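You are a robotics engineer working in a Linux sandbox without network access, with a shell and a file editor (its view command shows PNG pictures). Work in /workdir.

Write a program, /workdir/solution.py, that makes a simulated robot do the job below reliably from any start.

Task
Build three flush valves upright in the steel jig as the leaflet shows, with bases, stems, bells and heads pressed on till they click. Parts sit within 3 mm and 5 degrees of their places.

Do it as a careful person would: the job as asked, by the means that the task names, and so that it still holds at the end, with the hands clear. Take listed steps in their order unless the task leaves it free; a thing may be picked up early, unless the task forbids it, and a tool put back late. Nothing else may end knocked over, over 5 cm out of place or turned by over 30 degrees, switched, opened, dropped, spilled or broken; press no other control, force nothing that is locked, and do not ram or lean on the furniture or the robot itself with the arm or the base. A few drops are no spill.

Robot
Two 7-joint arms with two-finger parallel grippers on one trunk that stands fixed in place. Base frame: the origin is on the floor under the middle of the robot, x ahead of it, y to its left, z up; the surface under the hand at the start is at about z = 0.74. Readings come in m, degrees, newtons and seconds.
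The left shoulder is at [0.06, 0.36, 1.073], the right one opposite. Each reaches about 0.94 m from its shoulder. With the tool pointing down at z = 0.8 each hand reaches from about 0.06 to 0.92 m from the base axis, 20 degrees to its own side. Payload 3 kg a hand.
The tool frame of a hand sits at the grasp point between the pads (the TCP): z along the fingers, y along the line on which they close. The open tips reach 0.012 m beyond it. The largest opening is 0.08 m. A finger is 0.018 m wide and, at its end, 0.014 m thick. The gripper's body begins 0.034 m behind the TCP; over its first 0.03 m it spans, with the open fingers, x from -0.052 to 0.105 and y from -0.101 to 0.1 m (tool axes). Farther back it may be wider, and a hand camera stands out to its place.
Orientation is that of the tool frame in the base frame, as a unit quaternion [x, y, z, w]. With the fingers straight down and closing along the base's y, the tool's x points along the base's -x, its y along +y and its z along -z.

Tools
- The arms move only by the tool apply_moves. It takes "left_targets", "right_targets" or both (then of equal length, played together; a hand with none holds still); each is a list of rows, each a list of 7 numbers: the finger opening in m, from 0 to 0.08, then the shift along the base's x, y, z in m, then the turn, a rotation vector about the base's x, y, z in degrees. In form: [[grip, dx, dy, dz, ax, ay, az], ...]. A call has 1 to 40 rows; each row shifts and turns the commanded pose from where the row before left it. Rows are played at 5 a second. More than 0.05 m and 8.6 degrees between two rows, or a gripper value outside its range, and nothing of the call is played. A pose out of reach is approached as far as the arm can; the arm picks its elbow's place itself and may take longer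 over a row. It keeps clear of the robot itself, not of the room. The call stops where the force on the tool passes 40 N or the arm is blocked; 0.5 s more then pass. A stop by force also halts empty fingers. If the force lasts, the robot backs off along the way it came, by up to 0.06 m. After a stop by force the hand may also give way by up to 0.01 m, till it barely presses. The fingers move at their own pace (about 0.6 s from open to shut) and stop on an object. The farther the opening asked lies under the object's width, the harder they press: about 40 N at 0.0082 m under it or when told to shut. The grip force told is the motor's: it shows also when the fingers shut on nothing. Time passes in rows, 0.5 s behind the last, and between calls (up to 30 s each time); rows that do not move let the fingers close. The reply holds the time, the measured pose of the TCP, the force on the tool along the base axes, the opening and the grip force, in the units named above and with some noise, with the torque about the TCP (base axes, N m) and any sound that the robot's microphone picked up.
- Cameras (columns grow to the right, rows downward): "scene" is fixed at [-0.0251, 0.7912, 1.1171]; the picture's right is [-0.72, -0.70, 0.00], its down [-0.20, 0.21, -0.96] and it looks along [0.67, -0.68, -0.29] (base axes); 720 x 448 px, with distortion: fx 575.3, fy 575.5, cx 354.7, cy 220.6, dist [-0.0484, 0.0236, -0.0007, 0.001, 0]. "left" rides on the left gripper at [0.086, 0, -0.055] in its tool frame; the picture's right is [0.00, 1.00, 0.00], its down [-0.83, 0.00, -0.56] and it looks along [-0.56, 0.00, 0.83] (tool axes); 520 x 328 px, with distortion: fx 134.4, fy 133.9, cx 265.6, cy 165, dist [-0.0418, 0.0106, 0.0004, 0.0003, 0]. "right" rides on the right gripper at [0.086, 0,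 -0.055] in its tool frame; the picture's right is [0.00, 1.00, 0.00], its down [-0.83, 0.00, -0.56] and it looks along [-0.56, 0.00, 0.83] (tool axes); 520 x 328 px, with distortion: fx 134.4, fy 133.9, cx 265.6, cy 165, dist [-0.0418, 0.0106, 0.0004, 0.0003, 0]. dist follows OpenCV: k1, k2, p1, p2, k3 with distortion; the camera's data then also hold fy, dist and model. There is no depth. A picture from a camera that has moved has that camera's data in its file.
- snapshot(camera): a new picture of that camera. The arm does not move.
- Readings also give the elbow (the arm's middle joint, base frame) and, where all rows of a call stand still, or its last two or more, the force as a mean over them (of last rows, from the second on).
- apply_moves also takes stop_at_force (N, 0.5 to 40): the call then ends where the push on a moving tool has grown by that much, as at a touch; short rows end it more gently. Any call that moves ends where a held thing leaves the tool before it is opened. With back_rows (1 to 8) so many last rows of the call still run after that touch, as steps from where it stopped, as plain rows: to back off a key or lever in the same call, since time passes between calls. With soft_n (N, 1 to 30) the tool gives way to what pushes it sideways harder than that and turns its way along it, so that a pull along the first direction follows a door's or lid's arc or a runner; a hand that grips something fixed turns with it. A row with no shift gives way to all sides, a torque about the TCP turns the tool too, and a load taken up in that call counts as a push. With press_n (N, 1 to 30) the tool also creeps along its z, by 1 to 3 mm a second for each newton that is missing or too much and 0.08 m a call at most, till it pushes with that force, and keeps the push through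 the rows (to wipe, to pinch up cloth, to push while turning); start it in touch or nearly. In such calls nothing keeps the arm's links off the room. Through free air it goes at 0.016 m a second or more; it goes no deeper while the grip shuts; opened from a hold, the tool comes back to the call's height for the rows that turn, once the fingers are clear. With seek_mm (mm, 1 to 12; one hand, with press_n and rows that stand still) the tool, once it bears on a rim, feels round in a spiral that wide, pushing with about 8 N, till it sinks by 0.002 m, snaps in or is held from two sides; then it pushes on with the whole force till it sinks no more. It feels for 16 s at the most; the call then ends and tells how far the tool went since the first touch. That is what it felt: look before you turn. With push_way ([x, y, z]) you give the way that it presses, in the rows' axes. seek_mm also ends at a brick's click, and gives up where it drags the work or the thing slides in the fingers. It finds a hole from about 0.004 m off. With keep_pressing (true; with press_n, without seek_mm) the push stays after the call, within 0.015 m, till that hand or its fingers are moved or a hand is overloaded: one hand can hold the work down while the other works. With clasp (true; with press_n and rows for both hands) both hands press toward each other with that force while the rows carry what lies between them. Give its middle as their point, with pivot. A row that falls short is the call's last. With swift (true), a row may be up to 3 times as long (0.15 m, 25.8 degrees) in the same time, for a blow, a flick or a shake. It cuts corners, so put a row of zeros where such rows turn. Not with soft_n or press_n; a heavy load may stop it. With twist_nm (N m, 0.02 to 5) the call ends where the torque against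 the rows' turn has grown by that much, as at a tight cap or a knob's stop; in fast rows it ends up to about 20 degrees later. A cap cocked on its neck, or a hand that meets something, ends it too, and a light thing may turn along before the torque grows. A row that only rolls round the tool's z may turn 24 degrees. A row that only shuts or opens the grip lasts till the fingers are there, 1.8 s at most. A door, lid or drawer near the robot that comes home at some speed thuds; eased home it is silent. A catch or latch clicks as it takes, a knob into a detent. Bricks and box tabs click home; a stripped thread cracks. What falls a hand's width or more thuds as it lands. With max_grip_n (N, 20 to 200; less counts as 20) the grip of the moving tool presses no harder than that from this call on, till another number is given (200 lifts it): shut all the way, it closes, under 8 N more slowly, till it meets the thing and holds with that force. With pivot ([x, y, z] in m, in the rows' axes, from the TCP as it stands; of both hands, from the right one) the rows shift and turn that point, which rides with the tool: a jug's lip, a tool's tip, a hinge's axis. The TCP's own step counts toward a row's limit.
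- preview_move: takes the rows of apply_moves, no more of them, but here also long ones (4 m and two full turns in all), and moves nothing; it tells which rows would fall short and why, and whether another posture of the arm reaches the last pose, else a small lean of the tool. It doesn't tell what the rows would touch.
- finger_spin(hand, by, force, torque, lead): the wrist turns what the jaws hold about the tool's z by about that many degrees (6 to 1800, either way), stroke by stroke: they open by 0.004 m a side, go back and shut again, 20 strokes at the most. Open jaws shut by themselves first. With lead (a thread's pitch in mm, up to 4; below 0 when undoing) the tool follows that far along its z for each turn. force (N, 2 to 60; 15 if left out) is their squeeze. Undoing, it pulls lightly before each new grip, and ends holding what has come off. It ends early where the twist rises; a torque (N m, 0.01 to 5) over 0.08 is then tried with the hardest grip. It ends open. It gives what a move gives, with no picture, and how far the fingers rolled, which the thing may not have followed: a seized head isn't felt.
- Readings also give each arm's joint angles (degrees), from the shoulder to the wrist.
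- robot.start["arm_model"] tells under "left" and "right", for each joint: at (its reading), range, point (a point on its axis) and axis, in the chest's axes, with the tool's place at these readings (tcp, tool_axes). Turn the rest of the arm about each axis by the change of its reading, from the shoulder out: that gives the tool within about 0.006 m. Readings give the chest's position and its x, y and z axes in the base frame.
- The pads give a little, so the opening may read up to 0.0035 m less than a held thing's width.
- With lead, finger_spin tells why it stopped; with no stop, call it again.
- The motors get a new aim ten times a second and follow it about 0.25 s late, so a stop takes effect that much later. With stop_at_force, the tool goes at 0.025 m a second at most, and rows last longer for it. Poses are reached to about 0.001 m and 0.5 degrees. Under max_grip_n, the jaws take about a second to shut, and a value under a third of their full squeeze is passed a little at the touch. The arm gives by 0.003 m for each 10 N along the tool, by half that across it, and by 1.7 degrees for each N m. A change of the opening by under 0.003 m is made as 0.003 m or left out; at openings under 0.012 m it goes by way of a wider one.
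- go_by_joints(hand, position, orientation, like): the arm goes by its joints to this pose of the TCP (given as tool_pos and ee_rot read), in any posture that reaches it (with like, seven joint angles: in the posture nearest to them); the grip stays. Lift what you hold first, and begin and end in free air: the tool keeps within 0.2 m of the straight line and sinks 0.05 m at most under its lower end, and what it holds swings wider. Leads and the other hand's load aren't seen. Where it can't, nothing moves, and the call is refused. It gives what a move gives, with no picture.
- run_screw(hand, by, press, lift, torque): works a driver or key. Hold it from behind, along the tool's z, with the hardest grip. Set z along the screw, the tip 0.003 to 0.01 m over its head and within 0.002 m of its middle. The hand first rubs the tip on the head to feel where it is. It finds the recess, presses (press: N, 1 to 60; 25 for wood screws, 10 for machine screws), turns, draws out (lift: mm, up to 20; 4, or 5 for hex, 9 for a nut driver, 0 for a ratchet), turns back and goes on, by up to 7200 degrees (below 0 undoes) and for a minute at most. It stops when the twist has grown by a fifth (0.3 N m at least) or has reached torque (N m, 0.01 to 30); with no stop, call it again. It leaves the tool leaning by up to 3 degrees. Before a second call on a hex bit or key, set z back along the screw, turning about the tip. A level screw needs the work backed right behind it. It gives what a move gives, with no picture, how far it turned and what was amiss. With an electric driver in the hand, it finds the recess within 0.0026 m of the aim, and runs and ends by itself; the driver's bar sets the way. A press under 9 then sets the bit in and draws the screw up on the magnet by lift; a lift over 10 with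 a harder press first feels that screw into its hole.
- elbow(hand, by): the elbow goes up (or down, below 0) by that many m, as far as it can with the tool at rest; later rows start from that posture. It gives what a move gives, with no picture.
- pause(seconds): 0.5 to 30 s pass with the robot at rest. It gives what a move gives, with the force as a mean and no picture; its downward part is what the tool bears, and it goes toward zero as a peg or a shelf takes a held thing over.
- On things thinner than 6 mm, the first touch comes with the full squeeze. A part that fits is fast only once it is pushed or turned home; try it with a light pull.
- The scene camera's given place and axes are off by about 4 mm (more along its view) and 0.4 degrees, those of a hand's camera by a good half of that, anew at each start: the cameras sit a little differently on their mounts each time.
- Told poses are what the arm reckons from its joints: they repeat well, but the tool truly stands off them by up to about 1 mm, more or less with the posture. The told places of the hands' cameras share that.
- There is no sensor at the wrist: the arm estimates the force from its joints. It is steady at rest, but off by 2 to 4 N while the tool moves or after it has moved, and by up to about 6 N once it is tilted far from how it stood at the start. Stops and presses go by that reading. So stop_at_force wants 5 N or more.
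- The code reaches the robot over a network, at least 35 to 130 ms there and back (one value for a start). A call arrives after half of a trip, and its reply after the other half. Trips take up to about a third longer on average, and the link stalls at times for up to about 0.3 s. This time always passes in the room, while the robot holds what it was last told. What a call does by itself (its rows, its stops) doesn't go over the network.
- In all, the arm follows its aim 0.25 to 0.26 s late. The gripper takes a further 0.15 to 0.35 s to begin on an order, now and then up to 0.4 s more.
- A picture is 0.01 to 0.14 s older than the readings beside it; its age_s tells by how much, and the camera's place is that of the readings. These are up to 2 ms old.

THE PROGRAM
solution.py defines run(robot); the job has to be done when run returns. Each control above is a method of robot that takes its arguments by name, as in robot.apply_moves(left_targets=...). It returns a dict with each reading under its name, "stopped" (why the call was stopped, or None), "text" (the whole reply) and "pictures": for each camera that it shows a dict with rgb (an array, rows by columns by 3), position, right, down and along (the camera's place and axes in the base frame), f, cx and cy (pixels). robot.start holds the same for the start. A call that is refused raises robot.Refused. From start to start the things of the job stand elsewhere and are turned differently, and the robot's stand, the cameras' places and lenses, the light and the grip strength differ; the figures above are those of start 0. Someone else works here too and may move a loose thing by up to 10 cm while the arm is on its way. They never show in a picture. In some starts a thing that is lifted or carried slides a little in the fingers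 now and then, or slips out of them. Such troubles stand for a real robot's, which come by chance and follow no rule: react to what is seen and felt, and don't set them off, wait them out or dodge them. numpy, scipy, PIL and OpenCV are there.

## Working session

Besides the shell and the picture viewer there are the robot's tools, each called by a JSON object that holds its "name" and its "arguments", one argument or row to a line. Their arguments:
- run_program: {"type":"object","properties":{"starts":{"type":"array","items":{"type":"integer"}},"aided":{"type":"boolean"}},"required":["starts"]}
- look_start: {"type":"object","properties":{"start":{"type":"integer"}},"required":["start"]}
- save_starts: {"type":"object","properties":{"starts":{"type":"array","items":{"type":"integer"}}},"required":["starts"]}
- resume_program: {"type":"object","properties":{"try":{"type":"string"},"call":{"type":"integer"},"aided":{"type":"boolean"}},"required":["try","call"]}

Start 0 reads:
clock: 0.0
left_tool_pos: [0.5261, 0.165, 1.066]
left_ee_rot: [-0.002, 1.0, -0.001, 0.0]
left_wrist_force: [0.0, 0.0, 0.0]
left_moment: [0.0, 0.0, 0.0]
left_finger_gap: 0.08
left_finger_force: 0.0
left_joint angles: [17.8, -6.8, 4.8, 127.3, 0.8, 59.5, 22.4]
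left_elbow: [0.0999, 0.3399, 1.3968]
right_tool_pos: [0.4766, -0.3229, 1.045]
right_ee_rot: [0.0, 1.0, 0.001, 0.001]
right_wrist_force: [0.0, 0.0, 0.0]
right_moment: [0.0, 0.0, 0.0]
right_finger_gap: 0.08
right_finger_force: 0.1
right_joint angles: [0.1, -20.8, 4.7, 144.7, 2.1, 56.0, 3.4]
right_elbow: [0.0251, -0.353, 1.3979]
chest position: [-0.0, -0.0001, 1.0731]
chest axes: [[1.0, 0.0004, 0.0], [-0.0004, 1.0, 0.0], [0.0, 0.0, 1.0]]
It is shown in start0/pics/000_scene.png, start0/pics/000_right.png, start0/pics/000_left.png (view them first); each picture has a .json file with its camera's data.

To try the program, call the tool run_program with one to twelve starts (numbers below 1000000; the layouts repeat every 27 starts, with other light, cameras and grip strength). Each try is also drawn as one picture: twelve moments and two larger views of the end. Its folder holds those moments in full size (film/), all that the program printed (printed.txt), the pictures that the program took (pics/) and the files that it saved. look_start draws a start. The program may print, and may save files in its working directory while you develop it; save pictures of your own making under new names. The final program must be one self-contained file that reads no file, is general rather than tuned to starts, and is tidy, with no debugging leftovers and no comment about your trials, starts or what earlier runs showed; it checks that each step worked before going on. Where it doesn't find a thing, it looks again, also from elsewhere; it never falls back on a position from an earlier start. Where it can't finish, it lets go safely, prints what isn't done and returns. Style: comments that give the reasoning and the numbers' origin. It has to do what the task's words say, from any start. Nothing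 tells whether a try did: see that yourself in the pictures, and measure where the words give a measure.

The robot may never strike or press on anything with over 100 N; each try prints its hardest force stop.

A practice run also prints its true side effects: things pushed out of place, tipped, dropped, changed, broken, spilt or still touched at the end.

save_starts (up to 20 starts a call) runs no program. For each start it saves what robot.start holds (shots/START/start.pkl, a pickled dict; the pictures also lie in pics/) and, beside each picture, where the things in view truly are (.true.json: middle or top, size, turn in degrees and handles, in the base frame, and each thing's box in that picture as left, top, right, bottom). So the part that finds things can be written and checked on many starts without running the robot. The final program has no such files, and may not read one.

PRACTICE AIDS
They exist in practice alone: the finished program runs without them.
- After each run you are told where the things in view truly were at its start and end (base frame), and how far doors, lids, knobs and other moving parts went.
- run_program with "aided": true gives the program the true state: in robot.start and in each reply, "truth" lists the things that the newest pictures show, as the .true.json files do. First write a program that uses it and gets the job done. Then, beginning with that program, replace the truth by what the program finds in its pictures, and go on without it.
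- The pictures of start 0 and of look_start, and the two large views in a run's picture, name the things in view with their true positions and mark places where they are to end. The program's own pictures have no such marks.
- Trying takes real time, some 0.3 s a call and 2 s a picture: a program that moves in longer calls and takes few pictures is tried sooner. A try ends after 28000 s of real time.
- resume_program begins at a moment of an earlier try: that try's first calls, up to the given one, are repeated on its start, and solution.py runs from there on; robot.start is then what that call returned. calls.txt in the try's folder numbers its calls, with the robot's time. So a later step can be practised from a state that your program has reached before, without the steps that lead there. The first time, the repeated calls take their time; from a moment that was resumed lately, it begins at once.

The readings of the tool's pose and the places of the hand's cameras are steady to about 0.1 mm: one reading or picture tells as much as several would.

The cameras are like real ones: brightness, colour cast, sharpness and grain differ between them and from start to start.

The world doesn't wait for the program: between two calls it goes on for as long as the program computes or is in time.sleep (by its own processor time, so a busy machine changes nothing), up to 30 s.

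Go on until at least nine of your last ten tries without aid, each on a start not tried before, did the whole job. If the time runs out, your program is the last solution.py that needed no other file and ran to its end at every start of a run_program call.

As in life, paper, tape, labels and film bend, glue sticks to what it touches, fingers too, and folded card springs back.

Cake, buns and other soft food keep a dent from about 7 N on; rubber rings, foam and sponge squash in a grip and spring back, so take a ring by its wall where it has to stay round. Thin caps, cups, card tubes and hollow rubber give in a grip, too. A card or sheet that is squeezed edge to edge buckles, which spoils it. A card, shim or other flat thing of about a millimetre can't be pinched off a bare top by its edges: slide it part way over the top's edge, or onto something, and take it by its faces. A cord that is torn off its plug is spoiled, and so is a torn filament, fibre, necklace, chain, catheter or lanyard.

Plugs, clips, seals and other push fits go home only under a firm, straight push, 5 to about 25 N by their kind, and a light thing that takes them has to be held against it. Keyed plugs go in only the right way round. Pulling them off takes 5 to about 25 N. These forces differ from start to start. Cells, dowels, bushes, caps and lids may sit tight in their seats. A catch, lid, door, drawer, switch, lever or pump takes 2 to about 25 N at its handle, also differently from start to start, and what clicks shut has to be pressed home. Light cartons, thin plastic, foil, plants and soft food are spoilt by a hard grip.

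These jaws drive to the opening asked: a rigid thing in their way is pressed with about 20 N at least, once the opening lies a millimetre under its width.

```bash
cd /workdir; ls -laR . | head -50; cat start0/pics/*.json
```

```text
.:
total 16
drwxr-xr-x  4 agent agent 4096 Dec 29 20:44 .
drwxr-xr-x 22 root  root  4096 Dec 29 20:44 ..
drwxr-xr-x  2 agent agent 4096 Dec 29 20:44 pics
drwxr-xr-x  3 agent agent 4096 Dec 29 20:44 start0

./pics:
total 8
drwxr-xr-x 2 agent agent 4096 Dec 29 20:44 .
drwxr-xr-x 4 agent agent 4096 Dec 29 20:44 ..

./start0:
total 12
drwxr-xr-x 3 agent agent 4096 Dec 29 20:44 .
drwxr-xr-x 4 agent agent 4096 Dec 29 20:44 ..
drwxr-xr-x 2 agent agent 4096 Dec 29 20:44 pics

./start0/pics:
total 876
drwxr-xr-x 2 agent agent   4096 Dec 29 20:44 .
drwxr-xr-x 3 agent agent   4096 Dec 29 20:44 ..
-rw-r--r-- 1 agent agent    274 Jan  1  1970 000_left.json
-rw-r--r-- 1 agent agent 251983 Jan  1  1970 000_left.png
-rw-r--r-- 1 agent agent    275 Jan  1  1970 000_right.json
-rw-r--r-- 1 agent agent 227109 Jan  1  1970 000_right.png
-rw-r--r-- 1 agent agent    278 Jan  1  1970 000_scene.json
-rw-r--r-- 1 agent agent 391994 Jan  1  1970 000_scene.png
{"position": [0.4413, 0.1651, 1.1209], "right": [-0.0054, 1.0, -0.0019], "down": [0.8274, 0.0055, 0.5616], "along": [0.5616, 0.0015, -0.8274], "f": 134.4, "cx": 265.6, "cy": 165.0, "fy": 133.9, "dist": [-0.0418, 0.0106, 0.0004, 0.0003, 0], "model": "radial", "age_s": 0.119}{"position": [0.3906, -0.3228, 1.1004], "right": [-0.0007, 1.0, 0.0019], "down": [0.8268, -0.0005, 0.5625], "along": [0.5625, 0.0019, -0.8268], "f": 134.4, "cx": 265.6, "cy": 165.0, "fy": 133.9, "dist": [-0.0418, 0.0106, 0.0004, 0.0003, 0], "model": "radial", "age_s": 0.135}{"position": [-0.0251, 0.7912, 1.1171], "right": [-0.7158, -0.6983, 0.0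], "down": [-0.2028, 0.2078, -0.9569], "along": [0.6682, -0.6849, -0.2904], "f": 575.3, "cx": 354.7, "cy": 220.6, "fy": 575.5, "dist": [-0.0484, 0.0236, -0.0007, 0.001, 0], "model": "radial", "age_s": 0.122}
```

View /workdir/start0/pics/000_scene.png

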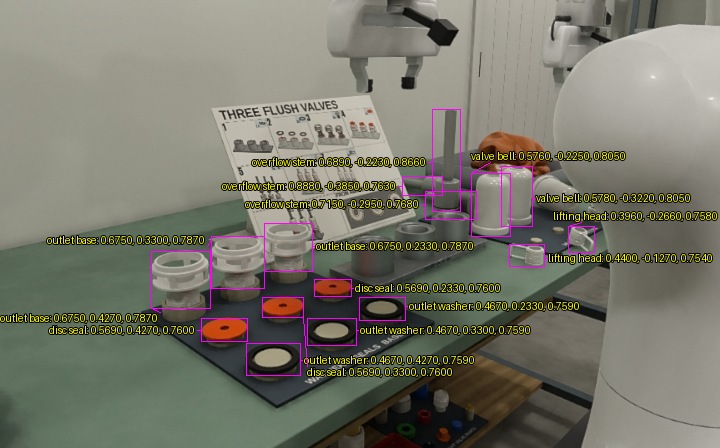

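View /workdir/start0/pics/000_right.png

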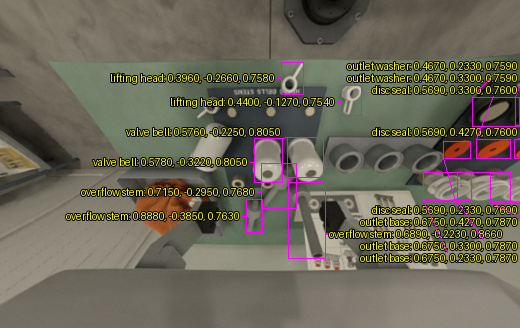

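View /workdir/start0/pics/000_left.png

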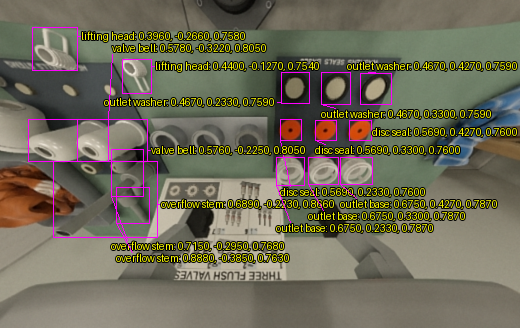

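{"name": "save_starts", "arguments": {
  "starts": [0,1,2,3,4,5,6,7,8,9,10,11,12,13,14,15,16,17,18,19]
}}

```text
shots/0: start.pkl, pics/000_scene.true.json, pics/000_right.true.json, pics/000_left.true.json
shots/1: start.pkl, pics/000_scene.true.json, pics/000_right.true.json, pics/000_left.true.json
shots/2: start.pkl, pics/000_scene.true.json, pics/000_right.true.json, pics/000_left.true.json
shots/3: start.pkl, pics/000_scene.true.json, pics/000_right.true.json, pics/000_left.true.json
shots/4: start.pkl, pics/000_scene.true.json, pics/000_right.true.json, pics/000_left.true.json
shots/5: start.pkl, pics/000_scene.true.json, pics/000_right.true.json, pics/000_left.true.json
shots/6: start.pkl, pics/000_scene.true.json, pics/000_right.true.json, pics/000_left.true.json
shots/7: start.pkl, pics/000_scene.true.json, pics/000_right.true.json, pics/000_left.true.json
shots/8: start.pkl, pics/000_scene.true.json, pics/000_right.true.json, pics/000_left.true.json
shots/9: start.pkl, pics/000_scene.true.json, pics/000_right.true.json, pics/000_left.true.json
shots/10: start.pkl, pics/000_scene.true.json, pics/000_right.true.json, pics/000_left.true.json
shots/11: start.pkl, pics/000_scene.true.json, pics/000_right.true.json, pics/000_left.true.json
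shots/12: start.pkl, pics/000_scene.true.json, pics/000_right.true.json, pics/000_left.true.json
shots/13: start.pkl, pics/000_scene.true.json, pics/000_right.true.json, pics/000_left.true.json
shots/14: start.pkl, pics/000_scene.true.json, pics/000_right.true.json, pics/000_left.true.json
shots/15: start.pkl, pics/000_scene.true.json, pics/000_right.true.json, pics/000_left.true.json
shots/16: start.pkl, pics/000_scene.true.json, pics/000_right.true.json, pics/000_left.true.json
shots/17: start.pkl, pics/000_scene.true.json, pics/000_right.true.json, pics/000_left.true.json
shots/18: start.pkl, pics/000_scene.true.json, pics/000_right.true.json, pics/000_left.true.json
shots/19: start.pkl, pics/000_scene.true.json, pics/000_right.true.json, pics/000_left.true.json
```

{"name": "look_start", "arguments": {
  "start": 1
}}

```text
clock: 0.0
left_tool_pos: [0.5433, 0.1643, 1.0362]
left_ee_rot: [-0.001, 1.0, 0.0, 0.0]
left_wrist_force: [0.0, 0.0, 0.0]
left_moment: [0.0, 0.0, 0.0]
left_finger_gap: 0.0799
left_finger_force: 0.0
left_joint angles: [17.1, -2.3, 4.9, 126.7, 0.3, 55.6, 21.9]
left_elbow: [0.1238, 0.3331, 1.3922]
right_tool_pos: [0.6072, -0.2819, 1.0598]
right_ee_rot: [0.001, 1.0, 0.0, 0.0]
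right_wrist_force: [0.0, 0.0, 0.0]
right_moment: [0.0, 0.0, 0.0]
right_finger_gap: 0.0799
right_finger_force: 0.0
right_joint angles: [5.6, 1.5, 2.5, 118.4, 0.0, 60.0, 8.2]
right_elbow: [0.15, -0.3479, 1.3869]
chest position: [0.0, 0.0001, 1.0729]
chest axes: [[1.0, 0.0, 0.0], [0.0, 1.0, 0.0], [0.0, 0.0, 1.0]]
pictures: runs/002_start1/pics/000_scene.png, runs/002_start1/pics/000_right.png, runs/002_start1/pics/000_left.png
```

```bash
cd /workdir; ls -R shots/0 runs; cat shots/0/pics/000_scene.true.json | python3 -m json.tool | head -120; nproc; free -g; python3 -c "import cv2,scipy,numpy;print(cv2.__version__,scipy.__version__,numpy.__version__)"; pip list 2>/dev/null
```

```text
runs:
002_start1

runs/002_start1:
pics

runs/002_start1/pics:
000_left.json
000_left.png
000_right.json
000_right.png
000_scene.json
000_scene.png

shots/0:
pics
start.pkl

shots/0/pics:
000_left.json
000_left.png
000_left.true.json
000_right.json
000_right.png
000_right.true.json
000_scene.json
000_scene.png
000_scene.true.json
{
    "time_s": 0.0,
    "things": [
        {
            "name": "outlet washer",
            "centre": [
                0.467,
                0.427,
                0.759
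            ],
            "size": [
                0.064,
                0.064,
                0.006
            ],
            "yaw": -90.0,
            "tilt": 0,
            "foot_top_z": [
                0.756,
                0.762
            ],
            "box": [
                246,
                343,
                300,
                375
            ]
        },
        {
            "name": "disc seal",
            "centre": [
                0.569,
                0.427,
                0.76
            ],
            "size": [
                0.058,
                0.058,
                0.004
            ],
            "yaw": -90.0,
            "tilt": 0,
            "foot_top_z": [
                0.758,
                0.761
            ],
            "box": [
                201,
                318,
                247,
                341
            ]
        },
        {
            "name": "outlet washer",
            "centre": [
                0.467,
                0.33,
                0.759
            ],
            "size": [
                0.064,
                0.064,
                0.006
            ],
            "yaw": -90.0,
            "tilt": 0,
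            "foot_top_z": [
                0.756,
                0.762
            ],
            "box": [
                307,
                318,
                356,
                345
            ]
        },
        {
            "name": "disc seal",
            "centre": [
                0.569,
                0.33,
                0.76
            ],
            "size": [
                0.058,
                0.058,
                0.004
            ],
            "yaw": -90.0,
            "tilt": 0,
            "foot_top_z": [
                0.758,
                0.761
            ],
            "box": [
                262,
                297,
                303,
                317
            ]
        },
        {
            "name": "outlet washer",
            "centre": [
                0.467,
                0.233,
                0.759
            ],
            "size": [
                0.064,
                0.064,
                0.006
            ],
            "yaw": -90.0,
            "tilt": 0,
            "foot_top_z": [
                0.756,
                0.762
2
               total        used        free      shared  buff/cache   available
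Mem:               3           0           3           0           0           3
Swap:              0           0           0
4.12.0 1.16.1 2.3.5
```

View /workdir/runs/002_start1/pics/000_scene.png

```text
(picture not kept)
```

```bash
cd /workdir; cat > lt.py <<'E'
import json,sys,glob
for s in sys.argv[1:]:
    seen={}
    for c in ['scene','left','right']:
        d=json.load(open(f'shots/{s}/pics/000_{c}.true.json'))
        for k in d:
            if k not in('things','time_s'): print(k,d[k])
        for t in d['things']:
            t=dict(t);t.pop('box')
            seen.setdefault((t['name'],tuple(t['centre'])),t)
    print('start',s)
    for k in sorted(seen):
        t=seen[k]; print('  ',' '.join(str(v) for v in t.values()))
E
python3 lt.py 0 1 2 3; python3 -c "
import pickle
d=pickle.load(open('shots/0/start.pkl','rb'))
for k,v in d.items():
    if k=='pictures':
        for c,p in v.items(): print(c,{a:(b.shape if a=='rgb' else b) for a,b in p.items()})
    else: print(k,v)
"
```

```text
stopped None
text clock: 0.0
left_tool_pos: [0.5261, 0.165, 1.066]
left_ee_rot: [-0.002, 1.0, -0.001, 0.0]
left_wrist_force: [0.0, 0.0, 0.0]
left_moment: [0.0, 0.0, 0.0]
left_finger_gap: 0.08
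left_finger_force: 0.0
left_joint angles: [17.8, -6.8, 4.8, 127.3, 0.8, 59.5, 22.4]
left_elbow: [0.0999, 0.3399, 1.3968]
right_tool_pos: [0.4766, -0.3229, 1.045]
right_ee_rot: [0.0, 1.0, 0.001, 0.001]
right_wrist_force: [0.0, 0.0, 0.0]
right_moment: [0.0, 0.0, 0.0]
right_finger_gap: 0.08
right_finger_force: 0.1
right_joint angles: [0.1, -20.8, 4.7, 144.7, 2.1, 56.0, 3.4]
right_elbow: [0.0251, -0.353, 1.3979]
chest position: [-0.0, -0.0001, 1.0731]
chest axes: [[1.0, 0.0004, 0.0], [-0.0004, 1.0, 0.0], [0.0, 0.0, 1.0]]
clock 0.0
left_tool_pos [0.5261, 0.165, 1.066]
left_ee_rot [-0.002, 1.0, -0.001, 0.0]
left_wrist_force [0.0, 0.0, 0.0]
left_moment [0.0, 0.0, 0.0]
left_finger_gap 0.08
left_finger_force 0.0
left_joint angles [17.8, -6.8, 4.8, 127.3, 0.8, 59.5, 22.4]
left_elbow [0.0999, 0.3399, 1.3968]
right_tool_pos [0.4766, -0.3229, 1.045]
right_ee_rot [0.0, 1.0, 0.001, 0.001]
right_wrist_force [0.0, 0.0, 0.0]
right_moment [0.0, 0.0, 0.0]
right_finger_gap 0.08
right_finger_force 0.1
right_joint angles [0.1, -20.8, 4.7, 144.7, 2.1, 56.0, 3.4]
right_elbow [0.0251, -0.353, 1.3979]
chest position [-0.0, -0.0001, 1.0731]
chest axes [[1.0, 0.0004, 0.0], [-0.0004, 1.0, 0.0], [0.0, 0.0, 1.0]]
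scene {'position': array([-0.0251,  0.7912,  1.1171]), 'right': array([-0.7158, -0.6983,  0.    ]), 'down': array([-0.2028,  0.2078, -0.9569]), 'along': array([ 0.6682, -0.6849, -0.2904]), 'f': 575.3, 'cx': 354.7, 'cy': 220.6, 'fy': 575.5, 'dist': array([-0.0484,  0.0236, -0.0007,  0.001 ,  0.    ]), 'model': 'radial', 'age_s': 0.122, 'rgb': (448, 720, 3)}
right {'position': array([ 0.3906, -0.3228,  1.1004]), 'right': array([-7.0e-04,  1.0e+00,  1.9e-03]), 'down': array([ 8.268e-01, -5.000e-04,  5.625e-01]), 'along': array([ 0.5625,  0.0019, -0.8268]), 'f': 134.4, 'cx': 265.6, 'cy': 165.0, 'fy': 133.9, 'dist': array([-0.0418,  0.0106,  0.0004,  0.0003,  0.    ]), 'model': 'radial', 'age_s': 0.135, 'rgb': (328, 520, 3)}
left {'position': array([0.4413, 0.1651, 1.1209]), 'right': array([-0.0054,  1.    , -0.0019]), 'down': array([0.8274, 0.0055, 0.5616]), 'along': array([ 0.5616,  0.0015, -0.8274]), 'f': 134.4, 'cx': 265.6, 'cy': 165.0, 'fy': 133.9, 'dist': array([-0.0418,  0.0106,  0.0004,  0.0003,  0.    ]), 'model': 'radial', 'age_s': 0.119, 'rgb': (328, 520, 3)}
arm_model {'left': {'at': [17.77, -6.83, 4.78, 127.27, 0.77, 59.52, 22.37], 'range': [[-164.0, 164.0], [-99.0, 99.0], [-164.0, 164.0], [6.0, 174.0], [-164.0, 164.0], [-33.0, 179.0], [-209.0, 119.0]], 'point': [[0.06, 0.36, 0.0], [0.06, 0.36, 0.0], [0.0242, 0.3715, 0.3138], [0.0998, 0.34, 0.3235], [0.4447, 0.1983, 0.2], [0.4447, 0.1983, 0.2], [0.5262, 0.165, 0.093]], 'axis': [[0.0, 0.0, -1.0], [0.3053, 0.9523, 0.0], [0.1133, -0.0363, -0.9929], [0.383, 0.9237, 0.0099], [-0.7982, 0.3255, 0.5069], [0.3767, 0.9263, -0.0017], [0.0003, 0.0018, 1.0]], 'slides': [False, False, False, False, False, False, False], 'tcp': [0.5262, 0.1648, -0.007], 'tool_axes': [[-1.0, -0.0042, 0.0003], [-0.0042, 1.0, -0.0018], [-0.0003, -0.0018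, -1.0]]}, 'right': {'at': [0.11, -20.8, 4.75, 144.66, 2.13, 56.03, 3.38], 'range': [[-164.0, 164.0], [-99.0, 99.0], [-164.0, 164.0], [6.0, 174.0], [-164.0, 164.0], [-33.0, 179.0], [-209.0, 119.0]], 'point': [[0.06, -0.36, 0.0], [0.06, -0.36, 0.0], [-0.0522, -0.3602, 0.2954], [0.0246, -0.3532, 0.3246], [0.3885, -0.3286, 0.1788], [0.3885, -0.3286, 0.1788], [0.4765, -0.3232, 0.0719]], 'axis': [[0.0, 0.0, 1.0], [-0.0019, 1.0, 0.0], [-0.3551, -0.0007, 0.9348], [-0.0793, 0.9964, -0.0294], [0.8285, 0.0495, -0.5579], [-0.0586, 0.9983, 0.0015], [0.0011, 0.0016, -1.0]], 'slides': [False, False, False, False, False, False, False], 'tcp': [0.4766, -0.3231, -0.0281], 'tool_axes': [[-1.0, 0.0004, -0.0011], [0.0004, 1.0, 0.0016], [0.0011, 0.0016, -1.0]]}}Traceback (most recent call last):
  File "/workdir/lt.py", line 9, in <module>
    t=dict(t);t.pop('box')
              ~~~~~^^^^^^^
KeyError: 'box'
```

{"name": "save_starts", "arguments": {
  "starts": [20,21,22,23,24,25,26,27,28,29]
}}

```text
shots/20: start.pkl, pics/000_scene.true.json, pics/000_right.true.json, pics/000_left.true.json
shots/21: start.pkl, pics/000_scene.true.json, pics/000_right.true.json, pics/000_left.true.json
shots/22: start.pkl, pics/000_scene.true.json, pics/000_right.true.json, pics/000_left.true.json
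shots/23: start.pkl, pics/000_scene.true.json, pics/000_right.true.json, pics/000_left.true.json
shots/24: start.pkl, pics/000_scene.true.json, pics/000_right.true.json, pics/000_left.true.json
shots/25: start.pkl, pics/000_scene.true.json, pics/000_right.true.json, pics/000_left.true.json
shots/26: start.pkl, pics/000_scene.true.json, pics/000_right.true.json, pics/000_left.true.json
shots/27: start.pkl, pics/000_scene.true.json, pics/000_right.true.json, pics/000_left.true.json
shots/28: start.pkl, pics/000_scene.true.json, pics/000_right.true.json, pics/000_left.true.json
shots/29: start.pkl, pics/000_scene.true.json, pics/000_right.true.json, pics/000_left.true.json
```

```bash
cd /workdir; cat > lt.py <<'E'
import json,sys,glob
for s in sys.argv[1:]:
    seen={}
    for c in ['scene','left','right']:
        d=json.load(open(f'shots/{s}/pics/000_{c}.true.json'))
        for k in d:
            if k not in('things','time_s'): print(k,d[k])
        for t in d['things']:
            t=dict(t);t.pop('box',None)
            seen.setdefault((t['name'],tuple(t.get('centre',[]))),t)
    print('start',s)
    for k in sorted(seen):
        t=seen[k]; print('  ',json.dumps(t))
E
python3 lt.py 0 1 2
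```

```text
start 0
   {"name": "disc seal", "centre": [0.569, 0.233, 0.76], "size": [0.058, 0.058, 0.004], "yaw": -90.0, "tilt": 0, "foot_top_z": [0.758, 0.761]}
   {"name": "disc seal", "centre": [0.569, 0.33, 0.76], "size": [0.058, 0.058, 0.004], "yaw": -90.0, "tilt": 0, "foot_top_z": [0.758, 0.761]}
   {"name": "disc seal", "centre": [0.569, 0.427, 0.76], "size": [0.058, 0.058, 0.004], "yaw": -90.0, "tilt": 0, "foot_top_z": [0.758, 0.761]}
   {"name": "lifting head", "centre": [0.396, -0.266, 0.758], "size": [0.064, 0.031, 0.029], "yaw": 148.0, "tilt": 11, "foot_top_z": [0.737, 0.778]}
   {"name": "lifting head", "centre": [0.44, -0.127, 0.754], "size": [0.064, 0.031, 0.029], "yaw": 3.0, "tilt": 0, "foot_top_z": [0.74, 0.769]}
   {"name": "outlet base", "centre": [0.675, 0.233, 0.787], "size": [0.078, 0.078, 0.083], "yaw": -40.0, "tilt": 0, "foot_top_z": [0.746, 0.829]}
   {"name": "outlet base", "centre": [0.675, 0.33, 0.787], "size": [0.078, 0.078, 0.083], "yaw": -65.0, "tilt": 0, "foot_top_z": [0.746, 0.829]}
   {"name": "outlet base", "centre": [0.675, 0.427, 0.787], "size": [0.078, 0.078, 0.083], "yaw": -90.0, "tilt": 0, "foot_top_z": [0.746, 0.829]}
   {"name": "outlet washer", "centre": [0.467, 0.233, 0.759], "size": [0.064, 0.064, 0.006], "yaw": -90.0, "tilt": 0, "foot_top_z": [0.756, 0.762]}
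   {"name": "outlet washer", "centre": [0.467, 0.33, 0.759], "size": [0.064, 0.064, 0.006], "yaw": -90.0, "tilt": 0, "foot_top_z": [0.756, 0.762]}
   {"name": "outlet washer", "centre": [0.467, 0.427, 0.759], "size": [0.064, 0.064, 0.006], "yaw": -90.0, "tilt": 0, "foot_top_z": [0.756, 0.762]}
   {"name": "overflow stem", "centre": [0.689, -0.223, 0.866], "size": [0.059, 0.059, 0.238], "yaw": -90.0, "tilt": 0, "foot_top_z": [0.747, 0.985]}
   {"name": "overflow stem", "centre": [0.715, -0.295, 0.768], "size": [0.059, 0.059, 0.238], "yaw": 34.0, "tilt": 98, "foot_top_z": [0.717, 0.818]}
   {"name": "overflow stem", "centre": [0.888, -0.385, 0.763], "size": [0.059, 0.059, 0.238], "yaw": -92.0, "tilt": 96, "foot_top_z": [0.711, 0.815]}
   {"name": "valve bell", "centre": [0.576, -0.225, 0.805], "size": [0.078, 0.078, 0.118], "yaw": -89.0, "tilt": 0, "foot_top_z": [0.746, 0.864]}
   {"name": "valve bell", "centre": [0.578, -0.322, 0.805], "size": [0.078, 0.078, 0.118], "yaw": -49.0, "tilt": 0, "foot_top_z": [0.746, 0.864]}
start 1
   {"name": "disc seal", "centre": [0.569, 0.183, 0.76], "size": [0.058, 0.058, 0.004], "yaw": -90.0, "tilt": 0, "foot_top_z": [0.758, 0.761]}
   {"name": "disc seal", "centre": [0.569, 0.28, 0.76], "size": [0.058, 0.058, 0.004], "yaw": -90.0, "tilt": 0, "foot_top_z": [0.758, 0.761]}
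   {"name": "disc seal", "centre": [0.569, 0.377, 0.76], "size": [0.058, 0.058, 0.004], "yaw": -90.0, "tilt": 0, "foot_top_z": [0.758, 0.761]}
   {"name": "lifting head", "centre": [0.42, -0.355, 0.76], "size": [0.064, 0.031, 0.029], "yaw": 126.0, "tilt": 0, "foot_top_z": [0.746, 0.775]}
   {"name": "lifting head", "centre": [0.479, -0.188, 0.754], "size": [0.064, 0.031, 0.029], "yaw": 9.0, "tilt": 0, "foot_top_z": [0.74, 0.769]}
   {"name": "outlet base", "centre": [0.675, 0.183, 0.787], "size": [0.078, 0.078, 0.083], "yaw": -40.0, "tilt": 0, "foot_top_z": [0.746, 0.829]}
   {"name": "outlet base", "centre": [0.675, 0.28, 0.787], "size": [0.078, 0.078, 0.083], "yaw": -65.0, "tilt": 0, "foot_top_z": [0.746, 0.829]}
   {"name": "outlet base", "centre": [0.675, 0.377, 0.787], "size": [0.078, 0.078, 0.083], "yaw": -90.0, "tilt": 0, "foot_top_z": [0.746, 0.829]}
   {"name": "outlet washer", "centre": [0.467, 0.183, 0.759], "size": [0.064, 0.064, 0.006], "yaw": -90.0, "tilt": 0, "foot_top_z": [0.756, 0.762]}
   {"name": "outlet washer", "centre": [0.467, 0.28, 0.759], "size": [0.064, 0.064, 0.006], "yaw": -90.0, "tilt": 0, "foot_top_z": [0.756, 0.762]}
   {"name": "outlet washer", "centre": [0.467, 0.377, 0.759], "size": [0.064, 0.064, 0.006], "yaw": -90.0, "tilt": 0, "foot_top_z": [0.756, 0.762]}
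   {"name": "overflow stem", "centre": [0.681, -0.263, 0.866], "size": [0.059, 0.059, 0.238], "yaw": -90.0, "tilt": 0, "foot_top_z": [0.747, 0.985]}
   {"name": "overflow stem", "centre": [0.774, -0.365, 0.763], "size": [0.059, 0.059, 0.238], "yaw": 0.0, "tilt": 96, "foot_top_z": [0.71, 0.817]}
   {"name": "overflow stem", "centre": [0.886, -0.472, 0.764], "size": [0.059, 0.059, 0.238], "yaw": -68.0, "tilt": 96, "foot_top_z": [0.711, 0.816]}
   {"name": "valve bell", "centre": [0.4, -0.067, 0.776], "size": [0.078, 0.078, 0.118], "yaw": 123.0, "tilt": 94, "foot_top_z": [0.717, 0.835]}
   {"name": "valve bell", "centre": [0.569, -0.36, 0.805], "size": [0.078, 0.078, 0.118], "yaw": -50.0, "tilt": 0, "foot_top_z": [0.746, 0.864]}
start 2
   {"name": "disc seal", "centre": [0.519, 0.133, 0.76], "size": [0.058, 0.058, 0.004], "yaw": -90.0, "tilt": 0, "foot_top_z": [0.758, 0.761]}
   {"name": "disc seal", "centre": [0.519, 0.23, 0.76], "size": [0.058, 0.058, 0.004], "yaw": -90.0, "tilt": 0, "foot_top_z": [0.758, 0.761]}
   {"name": "disc seal", "centre": [0.519, 0.327, 0.76], "size": [0.058, 0.058, 0.004], "yaw": -90.0, "tilt": 0, "foot_top_z": [0.758, 0.761]}
   {"name": "lifting head", "centre": [0.351, -0.305, 0.758], "size": [0.064, 0.031, 0.029], "yaw": -10.0, "tilt": 7, "foot_top_z": [0.74, 0.777]}
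   {"name": "lifting head", "centre": [0.419, -0.143, 0.754], "size": [0.064, 0.031, 0.029], "yaw": -18.0, "tilt": 0, "foot_top_z": [0.74, 0.769]}
   {"name": "outlet base", "centre": [0.625, 0.133, 0.787], "size": [0.078, 0.078, 0.083], "yaw": -40.0, "tilt": 0, "foot_top_z": [0.746, 0.829]}
   {"name": "outlet base", "centre": [0.625, 0.23, 0.787], "size": [0.078, 0.078, 0.083], "yaw": -65.0, "tilt": 0, "foot_top_z": [0.746, 0.829]}
   {"name": "outlet base", "centre": [0.625, 0.327, 0.787], "size": [0.078, 0.078, 0.083], "yaw": -90.0, "tilt": 0, "foot_top_z": [0.746, 0.829]}
   {"name": "outlet washer", "centre": [0.417, 0.133, 0.759], "size": [0.064, 0.064, 0.006], "yaw": -90.0, "tilt": 0, "foot_top_z": [0.756, 0.762]}
   {"name": "outlet washer", "centre": [0.417, 0.23, 0.759], "size": [0.064, 0.064, 0.006], "yaw": -90.0, "tilt": 0, "foot_top_z": [0.756, 0.762]}
   {"name": "outlet washer", "centre": [0.417, 0.327, 0.759], "size": [0.064, 0.064, 0.006], "yaw": -90.0, "tilt": 0, "foot_top_z": [0.756, 0.762]}
   {"name": "overflow stem", "centre": [0.631, -0.41, 0.866], "size": [0.059, 0.059, 0.238], "yaw": -90.0, "tilt": 0, "foot_top_z": [0.747, 0.985]}
   {"name": "overflow stem", "centre": [0.654, -0.548, 0.764], "size": [0.059, 0.059, 0.238], "yaw": -99.0, "tilt": 94, "foot_top_z": [0.722, 0.806]}
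   {"name": "overflow stem", "centre": [0.714, -0.358, 0.764], "size": [0.059, 0.059, 0.238], "yaw": 33.0, "tilt": 96, "foot_top_z": [0.715, 0.812]}
   {"name": "valve bell", "centre": [0.519, -0.41, 0.805], "size": [0.078, 0.078, 0.118], "yaw": -50.0, "tilt": 0, "foot_top_z": [0.746, 0.864]}
   {"name": "valve bell", "centre": [0.519, -0.313, 0.805], "size": [0.078, 0.078, 0.118], "yaw": -90.0, "tilt": 0, "foot_top_z": [0.746, 0.864]}
```

```bash
cd /workdir; mkdir -p v; python3 -c "
from PIL import Image
for s in [0,1]:
  for c in ['scene','left','right']:
    im=Image.open(f'shots/{s}/pics/000_{c}.png'); k=2 if c=='scene' else 3
    im.resize((im.width*k,im.height*k),Image.LANCZOS).save(f'v/s{s}_{c}.png')
"; cat shots/0/pics/000_right.true.json; echo; python3 lt.py 3 4 5 | cut -c1-200
```

```text
{"time_s": 0.0, "things": [{"name": "outlet washer", "centre": [0.467, 0.427, 0.759], "size": [0.064, 0.064, 0.006], "yaw": -90.0, "tilt": 0, "foot_top_z": [0.756, 0.762]}, {"name": "disc seal", "centre": [0.569, 0.427, 0.76], "size": [0.058, 0.058, 0.004], "yaw": -90.0, "tilt": 0, "foot_top_z": [0.758, 0.761], "box": [514, 139, 547, 158]}, {"name": "outlet washer", "centre": [0.467, 0.33, 0.759], "size": [0.064, 0.064, 0.006], "yaw": -90.0, "tilt": 0, "foot_top_z": [0.756, 0.762], "box": [515, 97, 549, 125]}, {"name": "disc seal", "centre": [0.569, 0.33, 0.76], "size": [0.058, 0.058, 0.004], "yaw": -90.0, "tilt": 0, "foot_top_z": [0.758, 0.761], "box": [476, 139, 510, 158]}, {"name": "outlet washer", "centre": [0.467, 0.233, 0.759], "size": [0.064, 0.064, 0.006], "yaw": -90.0, "tilt": 0, "foot_top_z": [0.756, 0.762], "box": [472, 97, 519, 126]}, {"name": "disc seal", "centre": [0.569, 0.233, 0.76], "size": [0.058, 0.058, 0.004], "yaw": -90.0, "tilt": 0, "foot_top_z": [0.758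, 0.761], "box": [443, 141, 470, 158]}, {"name": "outlet base", "centre": [0.675, 0.427, 0.787], "size": [0.078, 0.078, 0.083], "yaw": -90.0, "tilt": 0, "foot_top_z": [0.746, 0.829], "box": [490, 173, 547, 202]}, {"name": "overflow stem", "centre": [0.689, -0.223, 0.866], "size": [0.059, 0.059, 0.238], "yaw": -90.0, "tilt": 0, "foot_top_z": [0.747, 0.985], "box": [288, 177, 325, 258]}, {"name": "valve bell", "centre": [0.576, -0.225, 0.805], "size": [0.078, 0.078, 0.118], "yaw": -89.0, "tilt": 0, "foot_top_z": [0.746, 0.864], "box": [287, 137, 323, 182]}, {"name": "lifting head", "centre": [0.44, -0.127, 0.754], "size": [0.064, 0.031, 0.029], "yaw": 3.0, "tilt": 0, "foot_top_z": [0.74, 0.769], "box": [341, 85, 361, 115]}, {"name": "outlet base", "centre": [0.675, 0.33, 0.787], "size": [0.078, 0.078, 0.083], "yaw": -65.0, "tilt": 0, "foot_top_z": [0.746, 0.829], "box": [457, 172, 510, 201]}, {"name": "overflow stem", "centre": [0.715, -0.295, 0.768], "size": [0.059, 0.059, 0.238], "yaw": 34.0, "tilt": 98, "foot_top_z": [0.717, 0.818], "box": [261, 163, 296, 208]}, {"name": "valve bell", "centre": [0.578, -0.322, 0.805], "size": [0.078, 0.078, 0.118], "yaw": -49.0, "tilt": 0, "foot_top_z": [0.746, 0.864], "box": [254, 138, 282, 182]}, {"name": "lifting head", "centre": [0.396, -0.266, 0.758], "size": [0.064, 0.031, 0.029], "yaw": 148.0, "tilt": 11, "foot_top_z": [0.737, 0.778], "box": [281, 62, 303, 94]}, {"name": "outlet base", "centre": [0.675, 0.233, 0.787], "size": [0.078, 0.078, 0.083], "yaw": -40.0, "tilt": 0, "foot_top_z": [0.746, 0.829], "box": [423, 172, 471, 200]}, {"name": "overflow stem", "centre": [0.888, -0.385, 0.763], "size": [0.059, 0.059, 0.238], "yaw": -92.0, "tilt": 96, "foot_top_z": [0.711, 0.815], "box": [246, 199, 262, 232]}]}
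start 3
   {"name": "disc seal", "centre": [0.569, 0.133, 0.76], "size": [0.058, 0.058, 0.004], "yaw": -90.0, "tilt": 0, "foot_top_z": [0.758, 0.761]}
   {"name": "disc seal", "centre": [0.569, 0.23, 0.76], "size": [0.058, 0.058, 0.004], "yaw": -90.0, "tilt": 0, "foot_top_z": [0.758, 0.761]}
   {"name": "disc seal", "centre": [0.569, 0.327, 0.76], "size": [0.058, 0.058, 0.004], "yaw": -90.0, "tilt": 0, "foot_top_z": [0.758, 0.761]}
   {"name": "lifting head", "centre": [0.386, -0.498, 0.757], "size": [0.064, 0.031, 0.029], "yaw": 125.0, "tilt": 20, "foot_top_z": [0.734, 0.779]}
   {"name": "lifting head", "centre": [0.429, -0.271, 0.76], "size": [0.064, 0.031, 0.029], "yaw": 160.0, "tilt": 0, "foot_top_z": [0.746, 0.775]}
   {"name": "outlet base", "centre": [0.675, 0.133, 0.787], "size": [0.078, 0.078, 0.083], "yaw": -40.0, "tilt": 0, "foot_top_z": [0.746, 0.829]}
   {"name": "outlet base", "centre": [0.675, 0.23, 0.787], "size": [0.078, 0.078, 0.083], "yaw": -65.0, "tilt": 0, "foot_top_z": [0.746, 0.829]}
   {"name": "outlet base", "centre": [0.675, 0.327, 0.787], "size": [0.078, 0.078, 0.083], "yaw": -90.0, "tilt": 0, "foot_top_z": [0.746, 0.829]}
   {"name": "outlet washer", "centre": [0.467, 0.133, 0.759], "size": [0.064, 0.064, 0.006], "yaw": -90.0, "tilt": 0, "foot_top_z": [0.756, 0.762]}
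   {"name": "outlet washer", "centre": [0.467, 0.23, 0.759], "size": [0.064, 0.064, 0.006], "yaw": -90.0, "tilt": 0, "foot_top_z": [0.756, 0.762]}
   {"name": "outlet washer", "centre": [0.467, 0.327, 0.759], "size": [0.064, 0.064, 0.006], "yaw": -90.0, "tilt": 0, "foot_top_z": [0.756, 0.762]}
   {"name": "overflow stem", "centre": [0.646, -0.286, 0.768], "size": [0.059, 0.059, 0.238], "yaw": 173.0, "tilt": 98, "foot_top_z": [0.711, 0.824]}
   {"name": "overflow stem", "centre": [0.738, -0.522, 0.768], "size": [0.059, 0.059, 0.238], "yaw": 82.0, "tilt": 98, "foot_top_z": [0.719, 0.817]}
   {"name": "overflow stem", "centre": [0.788, -0.367, 0.764], "size": [0.059, 0.059, 0.238], "yaw": 3.0, "tilt": 95, "foot_top_z": [0.718, 0.81]}
   {"name": "valve bell", "centre": [0.408, -0.142, 0.776], "size": [0.078, 0.078, 0.118], "yaw": 164.0, "tilt": 94, "foot_top_z": [0.719, 0.833]}
   {"name": "valve bell", "centre": [0.567, -0.411, 0.805], "size": [0.078, 0.078, 0.118], "yaw": -50.0, "tilt": 0, "foot_top_z": [0.746, 0.864]}
start 4
   {"name": "disc seal", "centre": [0.514, 0.329, 0.76], "size": [0.058, 0.058, 0.004], "yaw": -87.0, "tilt": 0, "foot_top_z": [0.758, 0.761]}
   {"name": "disc seal", "centre": [0.519, 0.232, 0.76], "size": [0.058, 0.058, 0.004], "yaw": -87.0, "tilt": 0, "foot_top_z": [0.758, 0.761]}
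   {"name": "disc seal", "centre": [0.524, 0.135, 0.76], "size": [0.058, 0.058, 0.004], "yaw": -87.0, "tilt": 0, "foot_top_z": [0.758, 0.761]}
   {"name": "lifting head", "centre": [0.368, -0.407, 0.76], "size": [0.064, 0.031, 0.029], "yaw": -148.0, "tilt": 0, "foot_top_z": [0.746, 0.775]}
   {"name": "lifting head", "centre": [0.37, -0.322, 0.76], "size": [0.064, 0.031, 0.029], "yaw": -142.0, "tilt": 0, "foot_top_z": [0.746, 0.775]}
   {"name": "outlet base", "centre": [0.62, 0.334, 0.787], "size": [0.078, 0.078, 0.083], "yaw": -87.0, "tilt": 0, "foot_top_z": [0.746, 0.829]}
   {"name": "outlet base", "centre": [0.625, 0.238, 0.787], "size": [0.078, 0.078, 0.083], "yaw": -62.0, "tilt": 0, "foot_top_z": [0.746, 0.829]}
   {"name": "outlet base", "centre": [0.63, 0.141, 0.787], "size": [0.078, 0.078, 0.083], "yaw": -37.0, "tilt": 0, "foot_top_z": [0.746, 0.829]}
   {"name": "outlet washer", "centre": [0.412, 0.323, 0.759], "size": [0.064, 0.064, 0.006], "yaw": -87.0, "tilt": 0, "foot_top_z": [0.756, 0.762]}
   {"name": "outlet washer", "centre": [0.417, 0.226, 0.759], "size": [0.064, 0.064, 0.006], "yaw": -87.0, "tilt": 0, "foot_top_z": [0.756, 0.762]}
   {"name": "outlet washer", "centre": [0.423, 0.13, 0.759], "size": [0.064, 0.064, 0.006], "yaw": -87.0, "tilt": 0, "foot_top_z": [0.756, 0.762]}
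   {"name": "overflow stem", "centre": [0.494, -0.471, 0.769], "size": [0.059, 0.059, 0.238], "yaw": -134.0, "tilt": 96, "foot_top_z": [0.723, 0.815]}
   {"name": "overflow stem", "centre": [0.631, -0.313, 0.866], "size": [0.059, 0.059, 0.238], "yaw": -90.0, "tilt": 0, "foot_top_z": [0.747, 0.985]}
   {"name": "overflow stem", "centre": [0.834, -0.546, 0.764], "size": [0.059, 0.059, 0.238], "yaw": -58.0, "tilt": 96, "foot_top_z": [0.713, 0.814]}
   {"name": "valve bell", "centre": [0.362, -0.176, 0.776], "size": [0.078, 0.078, 0.118], "yaw": -159.0, "tilt": 94, "foot_top_z": [0.719, 0.834]}
   {"name": "valve bell", "centre": [0.519, -0.41, 0.805], "size": [0.078, 0.078, 0.118], "yaw": -50.0, "tilt": 0, "foot_top_z": [0.746, 0.864]}
start 5
   {"name": "disc seal", "centre": [0.669, 0.233, 0.76], "size": [0.058, 0.058, 0.004], "yaw": -90.0, "tilt": 0, "foot_top_z": [0.758, 0.761]}
   {"name": "disc seal", "centre": [0.669, 0.33, 0.76], "size": [0.058, 0.058, 0.004], "yaw": -90.0, "tilt": 0, "foot_top_z": [0.758, 0.761]}
   {"name": "disc seal", "centre": [0.669, 0.427, 0.76], "size": [0.058, 0.058, 0.004], "yaw": -90.0, "tilt": 0, "foot_top_z": [0.758, 0.761]}
   {"name": "lifting head", "centre": [0.562, -0.32, 0.76], "size": [0.064, 0.031, 0.029], "yaw": -90.0, "tilt": 0, "foot_top_z": [0.746, 0.775]}
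   {"name": "lifting head", "centre": [0.699, -0.212, 0.76], "size": [0.064, 0.031, 0.029], "yaw": 61.0, "tilt": 0, "foot_top_z": [0.746, 0.775]}
   {"name": "outlet base", "centre": [0.775, 0.233, 0.787], "size": [0.078, 0.078, 0.083], "yaw": -40.0, "tilt": 0, "foot_top_z": [0.746, 0.829]}
   {"name": "outlet base", "centre": [0.775, 0.33, 0.787], "size": [0.078, 0.078, 0.083], "yaw": -65.0, "tilt": 0, "foot_top_z": [0.746, 0.829]}
   {"name": "outlet base", "centre": [0.775, 0.427, 0.787], "size": [0.078, 0.078, 0.083], "yaw": -90.0, "tilt": 0, "foot_top_z": [0.746, 0.829]}
   {"name": "outlet washer", "centre": [0.567, 0.233, 0.759], "size": [0.064, 0.064, 0.006], "yaw": -90.0, "tilt": 0, "foot_top_z": [0.756, 0.762]}
   {"name": "outlet washer", "centre": [0.567, 0.33, 0.759], "size": [0.064, 0.064, 0.006], "yaw": -90.0, "tilt": 0, "foot_top_z": [0.756, 0.762]}
   {"name": "outlet washer", "centre": [0.567, 0.427, 0.759], "size": [0.064, 0.064, 0.006], "yaw": -90.0, "tilt": 0, "foot_top_z": [0.756, 0.762]}
   {"name": "overflow stem", "centre": [0.785, -0.217, 0.866], "size": [0.059, 0.059, 0.238], "yaw": -90.0, "tilt": 0, "foot_top_z": [0.747, 0.985]}
   {"name": "overflow stem", "centre": [0.823, -0.285, 0.765], "size": [0.059, 0.059, 0.238], "yaw": 166.0, "tilt": 93, "foot_top_z": [0.728, 0.801]}
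   {"name": "overflow stem", "centre": [0.849, -0.479, 0.763], "size": [0.059, 0.059, 0.238], "yaw": -81.0, "tilt": 96, "foot_top_z": [0.71, 0.816]}
   {"name": "valve bell", "centre": [0.547, -0.053, 0.776], "size": [0.078, 0.078, 0.118], "yaw": 112.0, "tilt": 94, "foot_top_z": [0.719, 0.833]}
   {"name": "valve bell", "centre": [0.672, -0.314, 0.805], "size": [0.078, 0.078, 0.118], "yaw": -50.0, "tilt": 0, "foot_top_z": [0.746, 0.864]}
```

View /workdir/v/s0_scene.png

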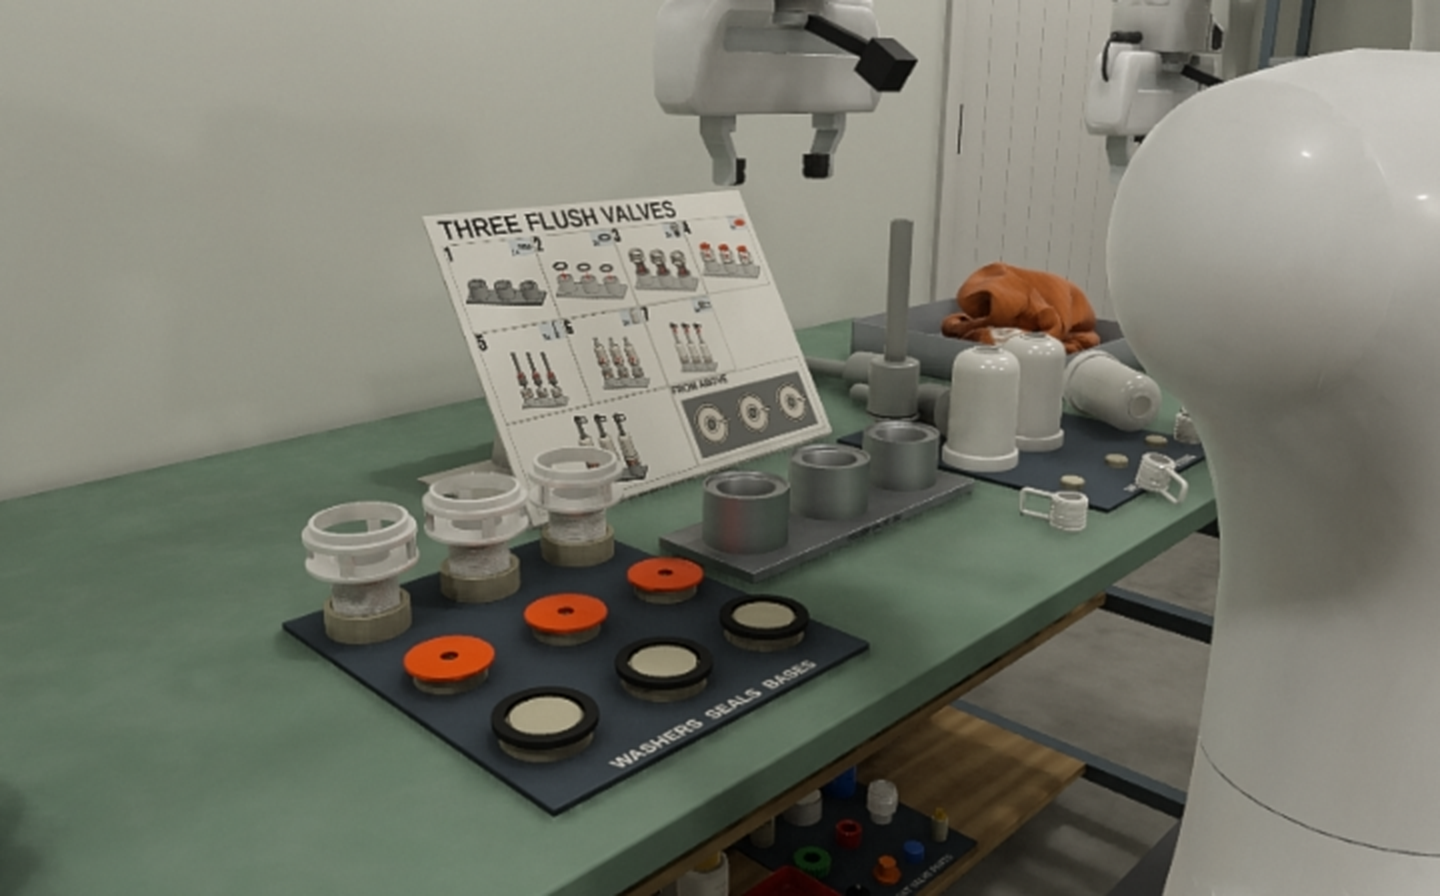

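View /workdir/v/s1_scene.png

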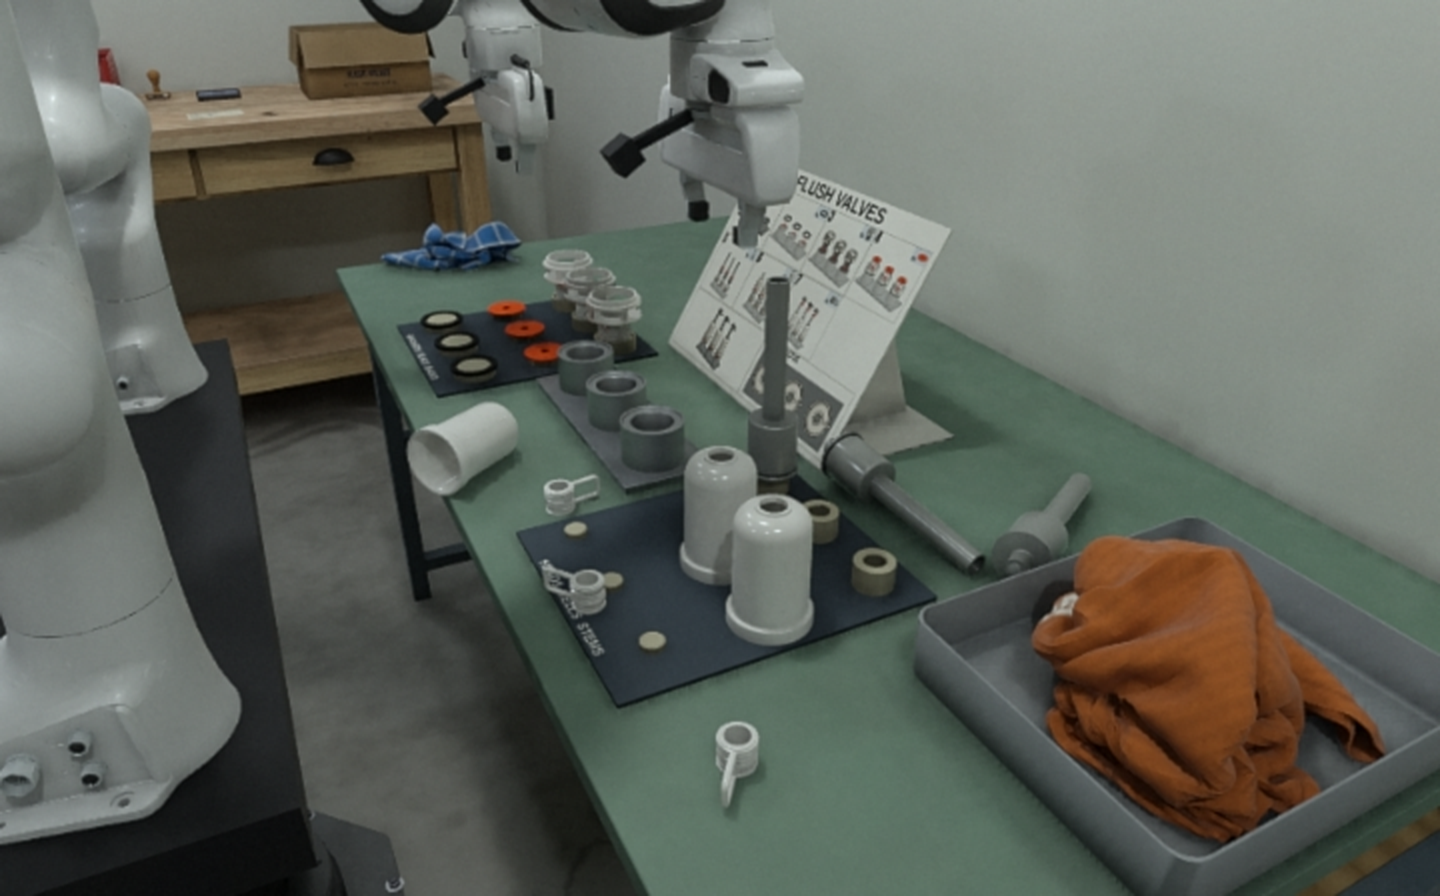

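```bash
cd /workdir; python3 -c "
from PIL import Image,ImageDraw
for g in range(5):
  M=Image.new('RGB',(720*2,448*3))
  for i in range(6):
    s=g*6+i
    im=Image.open(f'shots/{s}/pics/000_scene.png').convert('RGB'); print(s,im.size); ImageDraw.Draw(im).text((5,5),str(s),fill=(255,255,0))
    M.paste(im,((i%2)*720,(i//2)*448))
  M.save(f'v/m{g}.png')
"
```

```text
0 (720, 448)
1 (720, 448)
2 (720, 448)
3 (720, 448)
4 (720, 448)
5 (720, 448)
6 (720, 448)
7 (720, 448)
8 (720, 448)
9 (720, 448)
10 (720, 448)
11 (720, 448)
12 (720, 448)
13 (720, 448)
14 (720, 448)
15 (720, 448)
16 (720, 448)
17 (720, 448)
18 (720, 448)
19 (720, 448)
20 (720, 448)
21 (720, 448)
22 (720, 448)
23 (720, 448)
24 (720, 448)
25 (720, 448)
26 (720, 448)
27 (720, 448)
28 (720, 448)
29 (720, 448)
```

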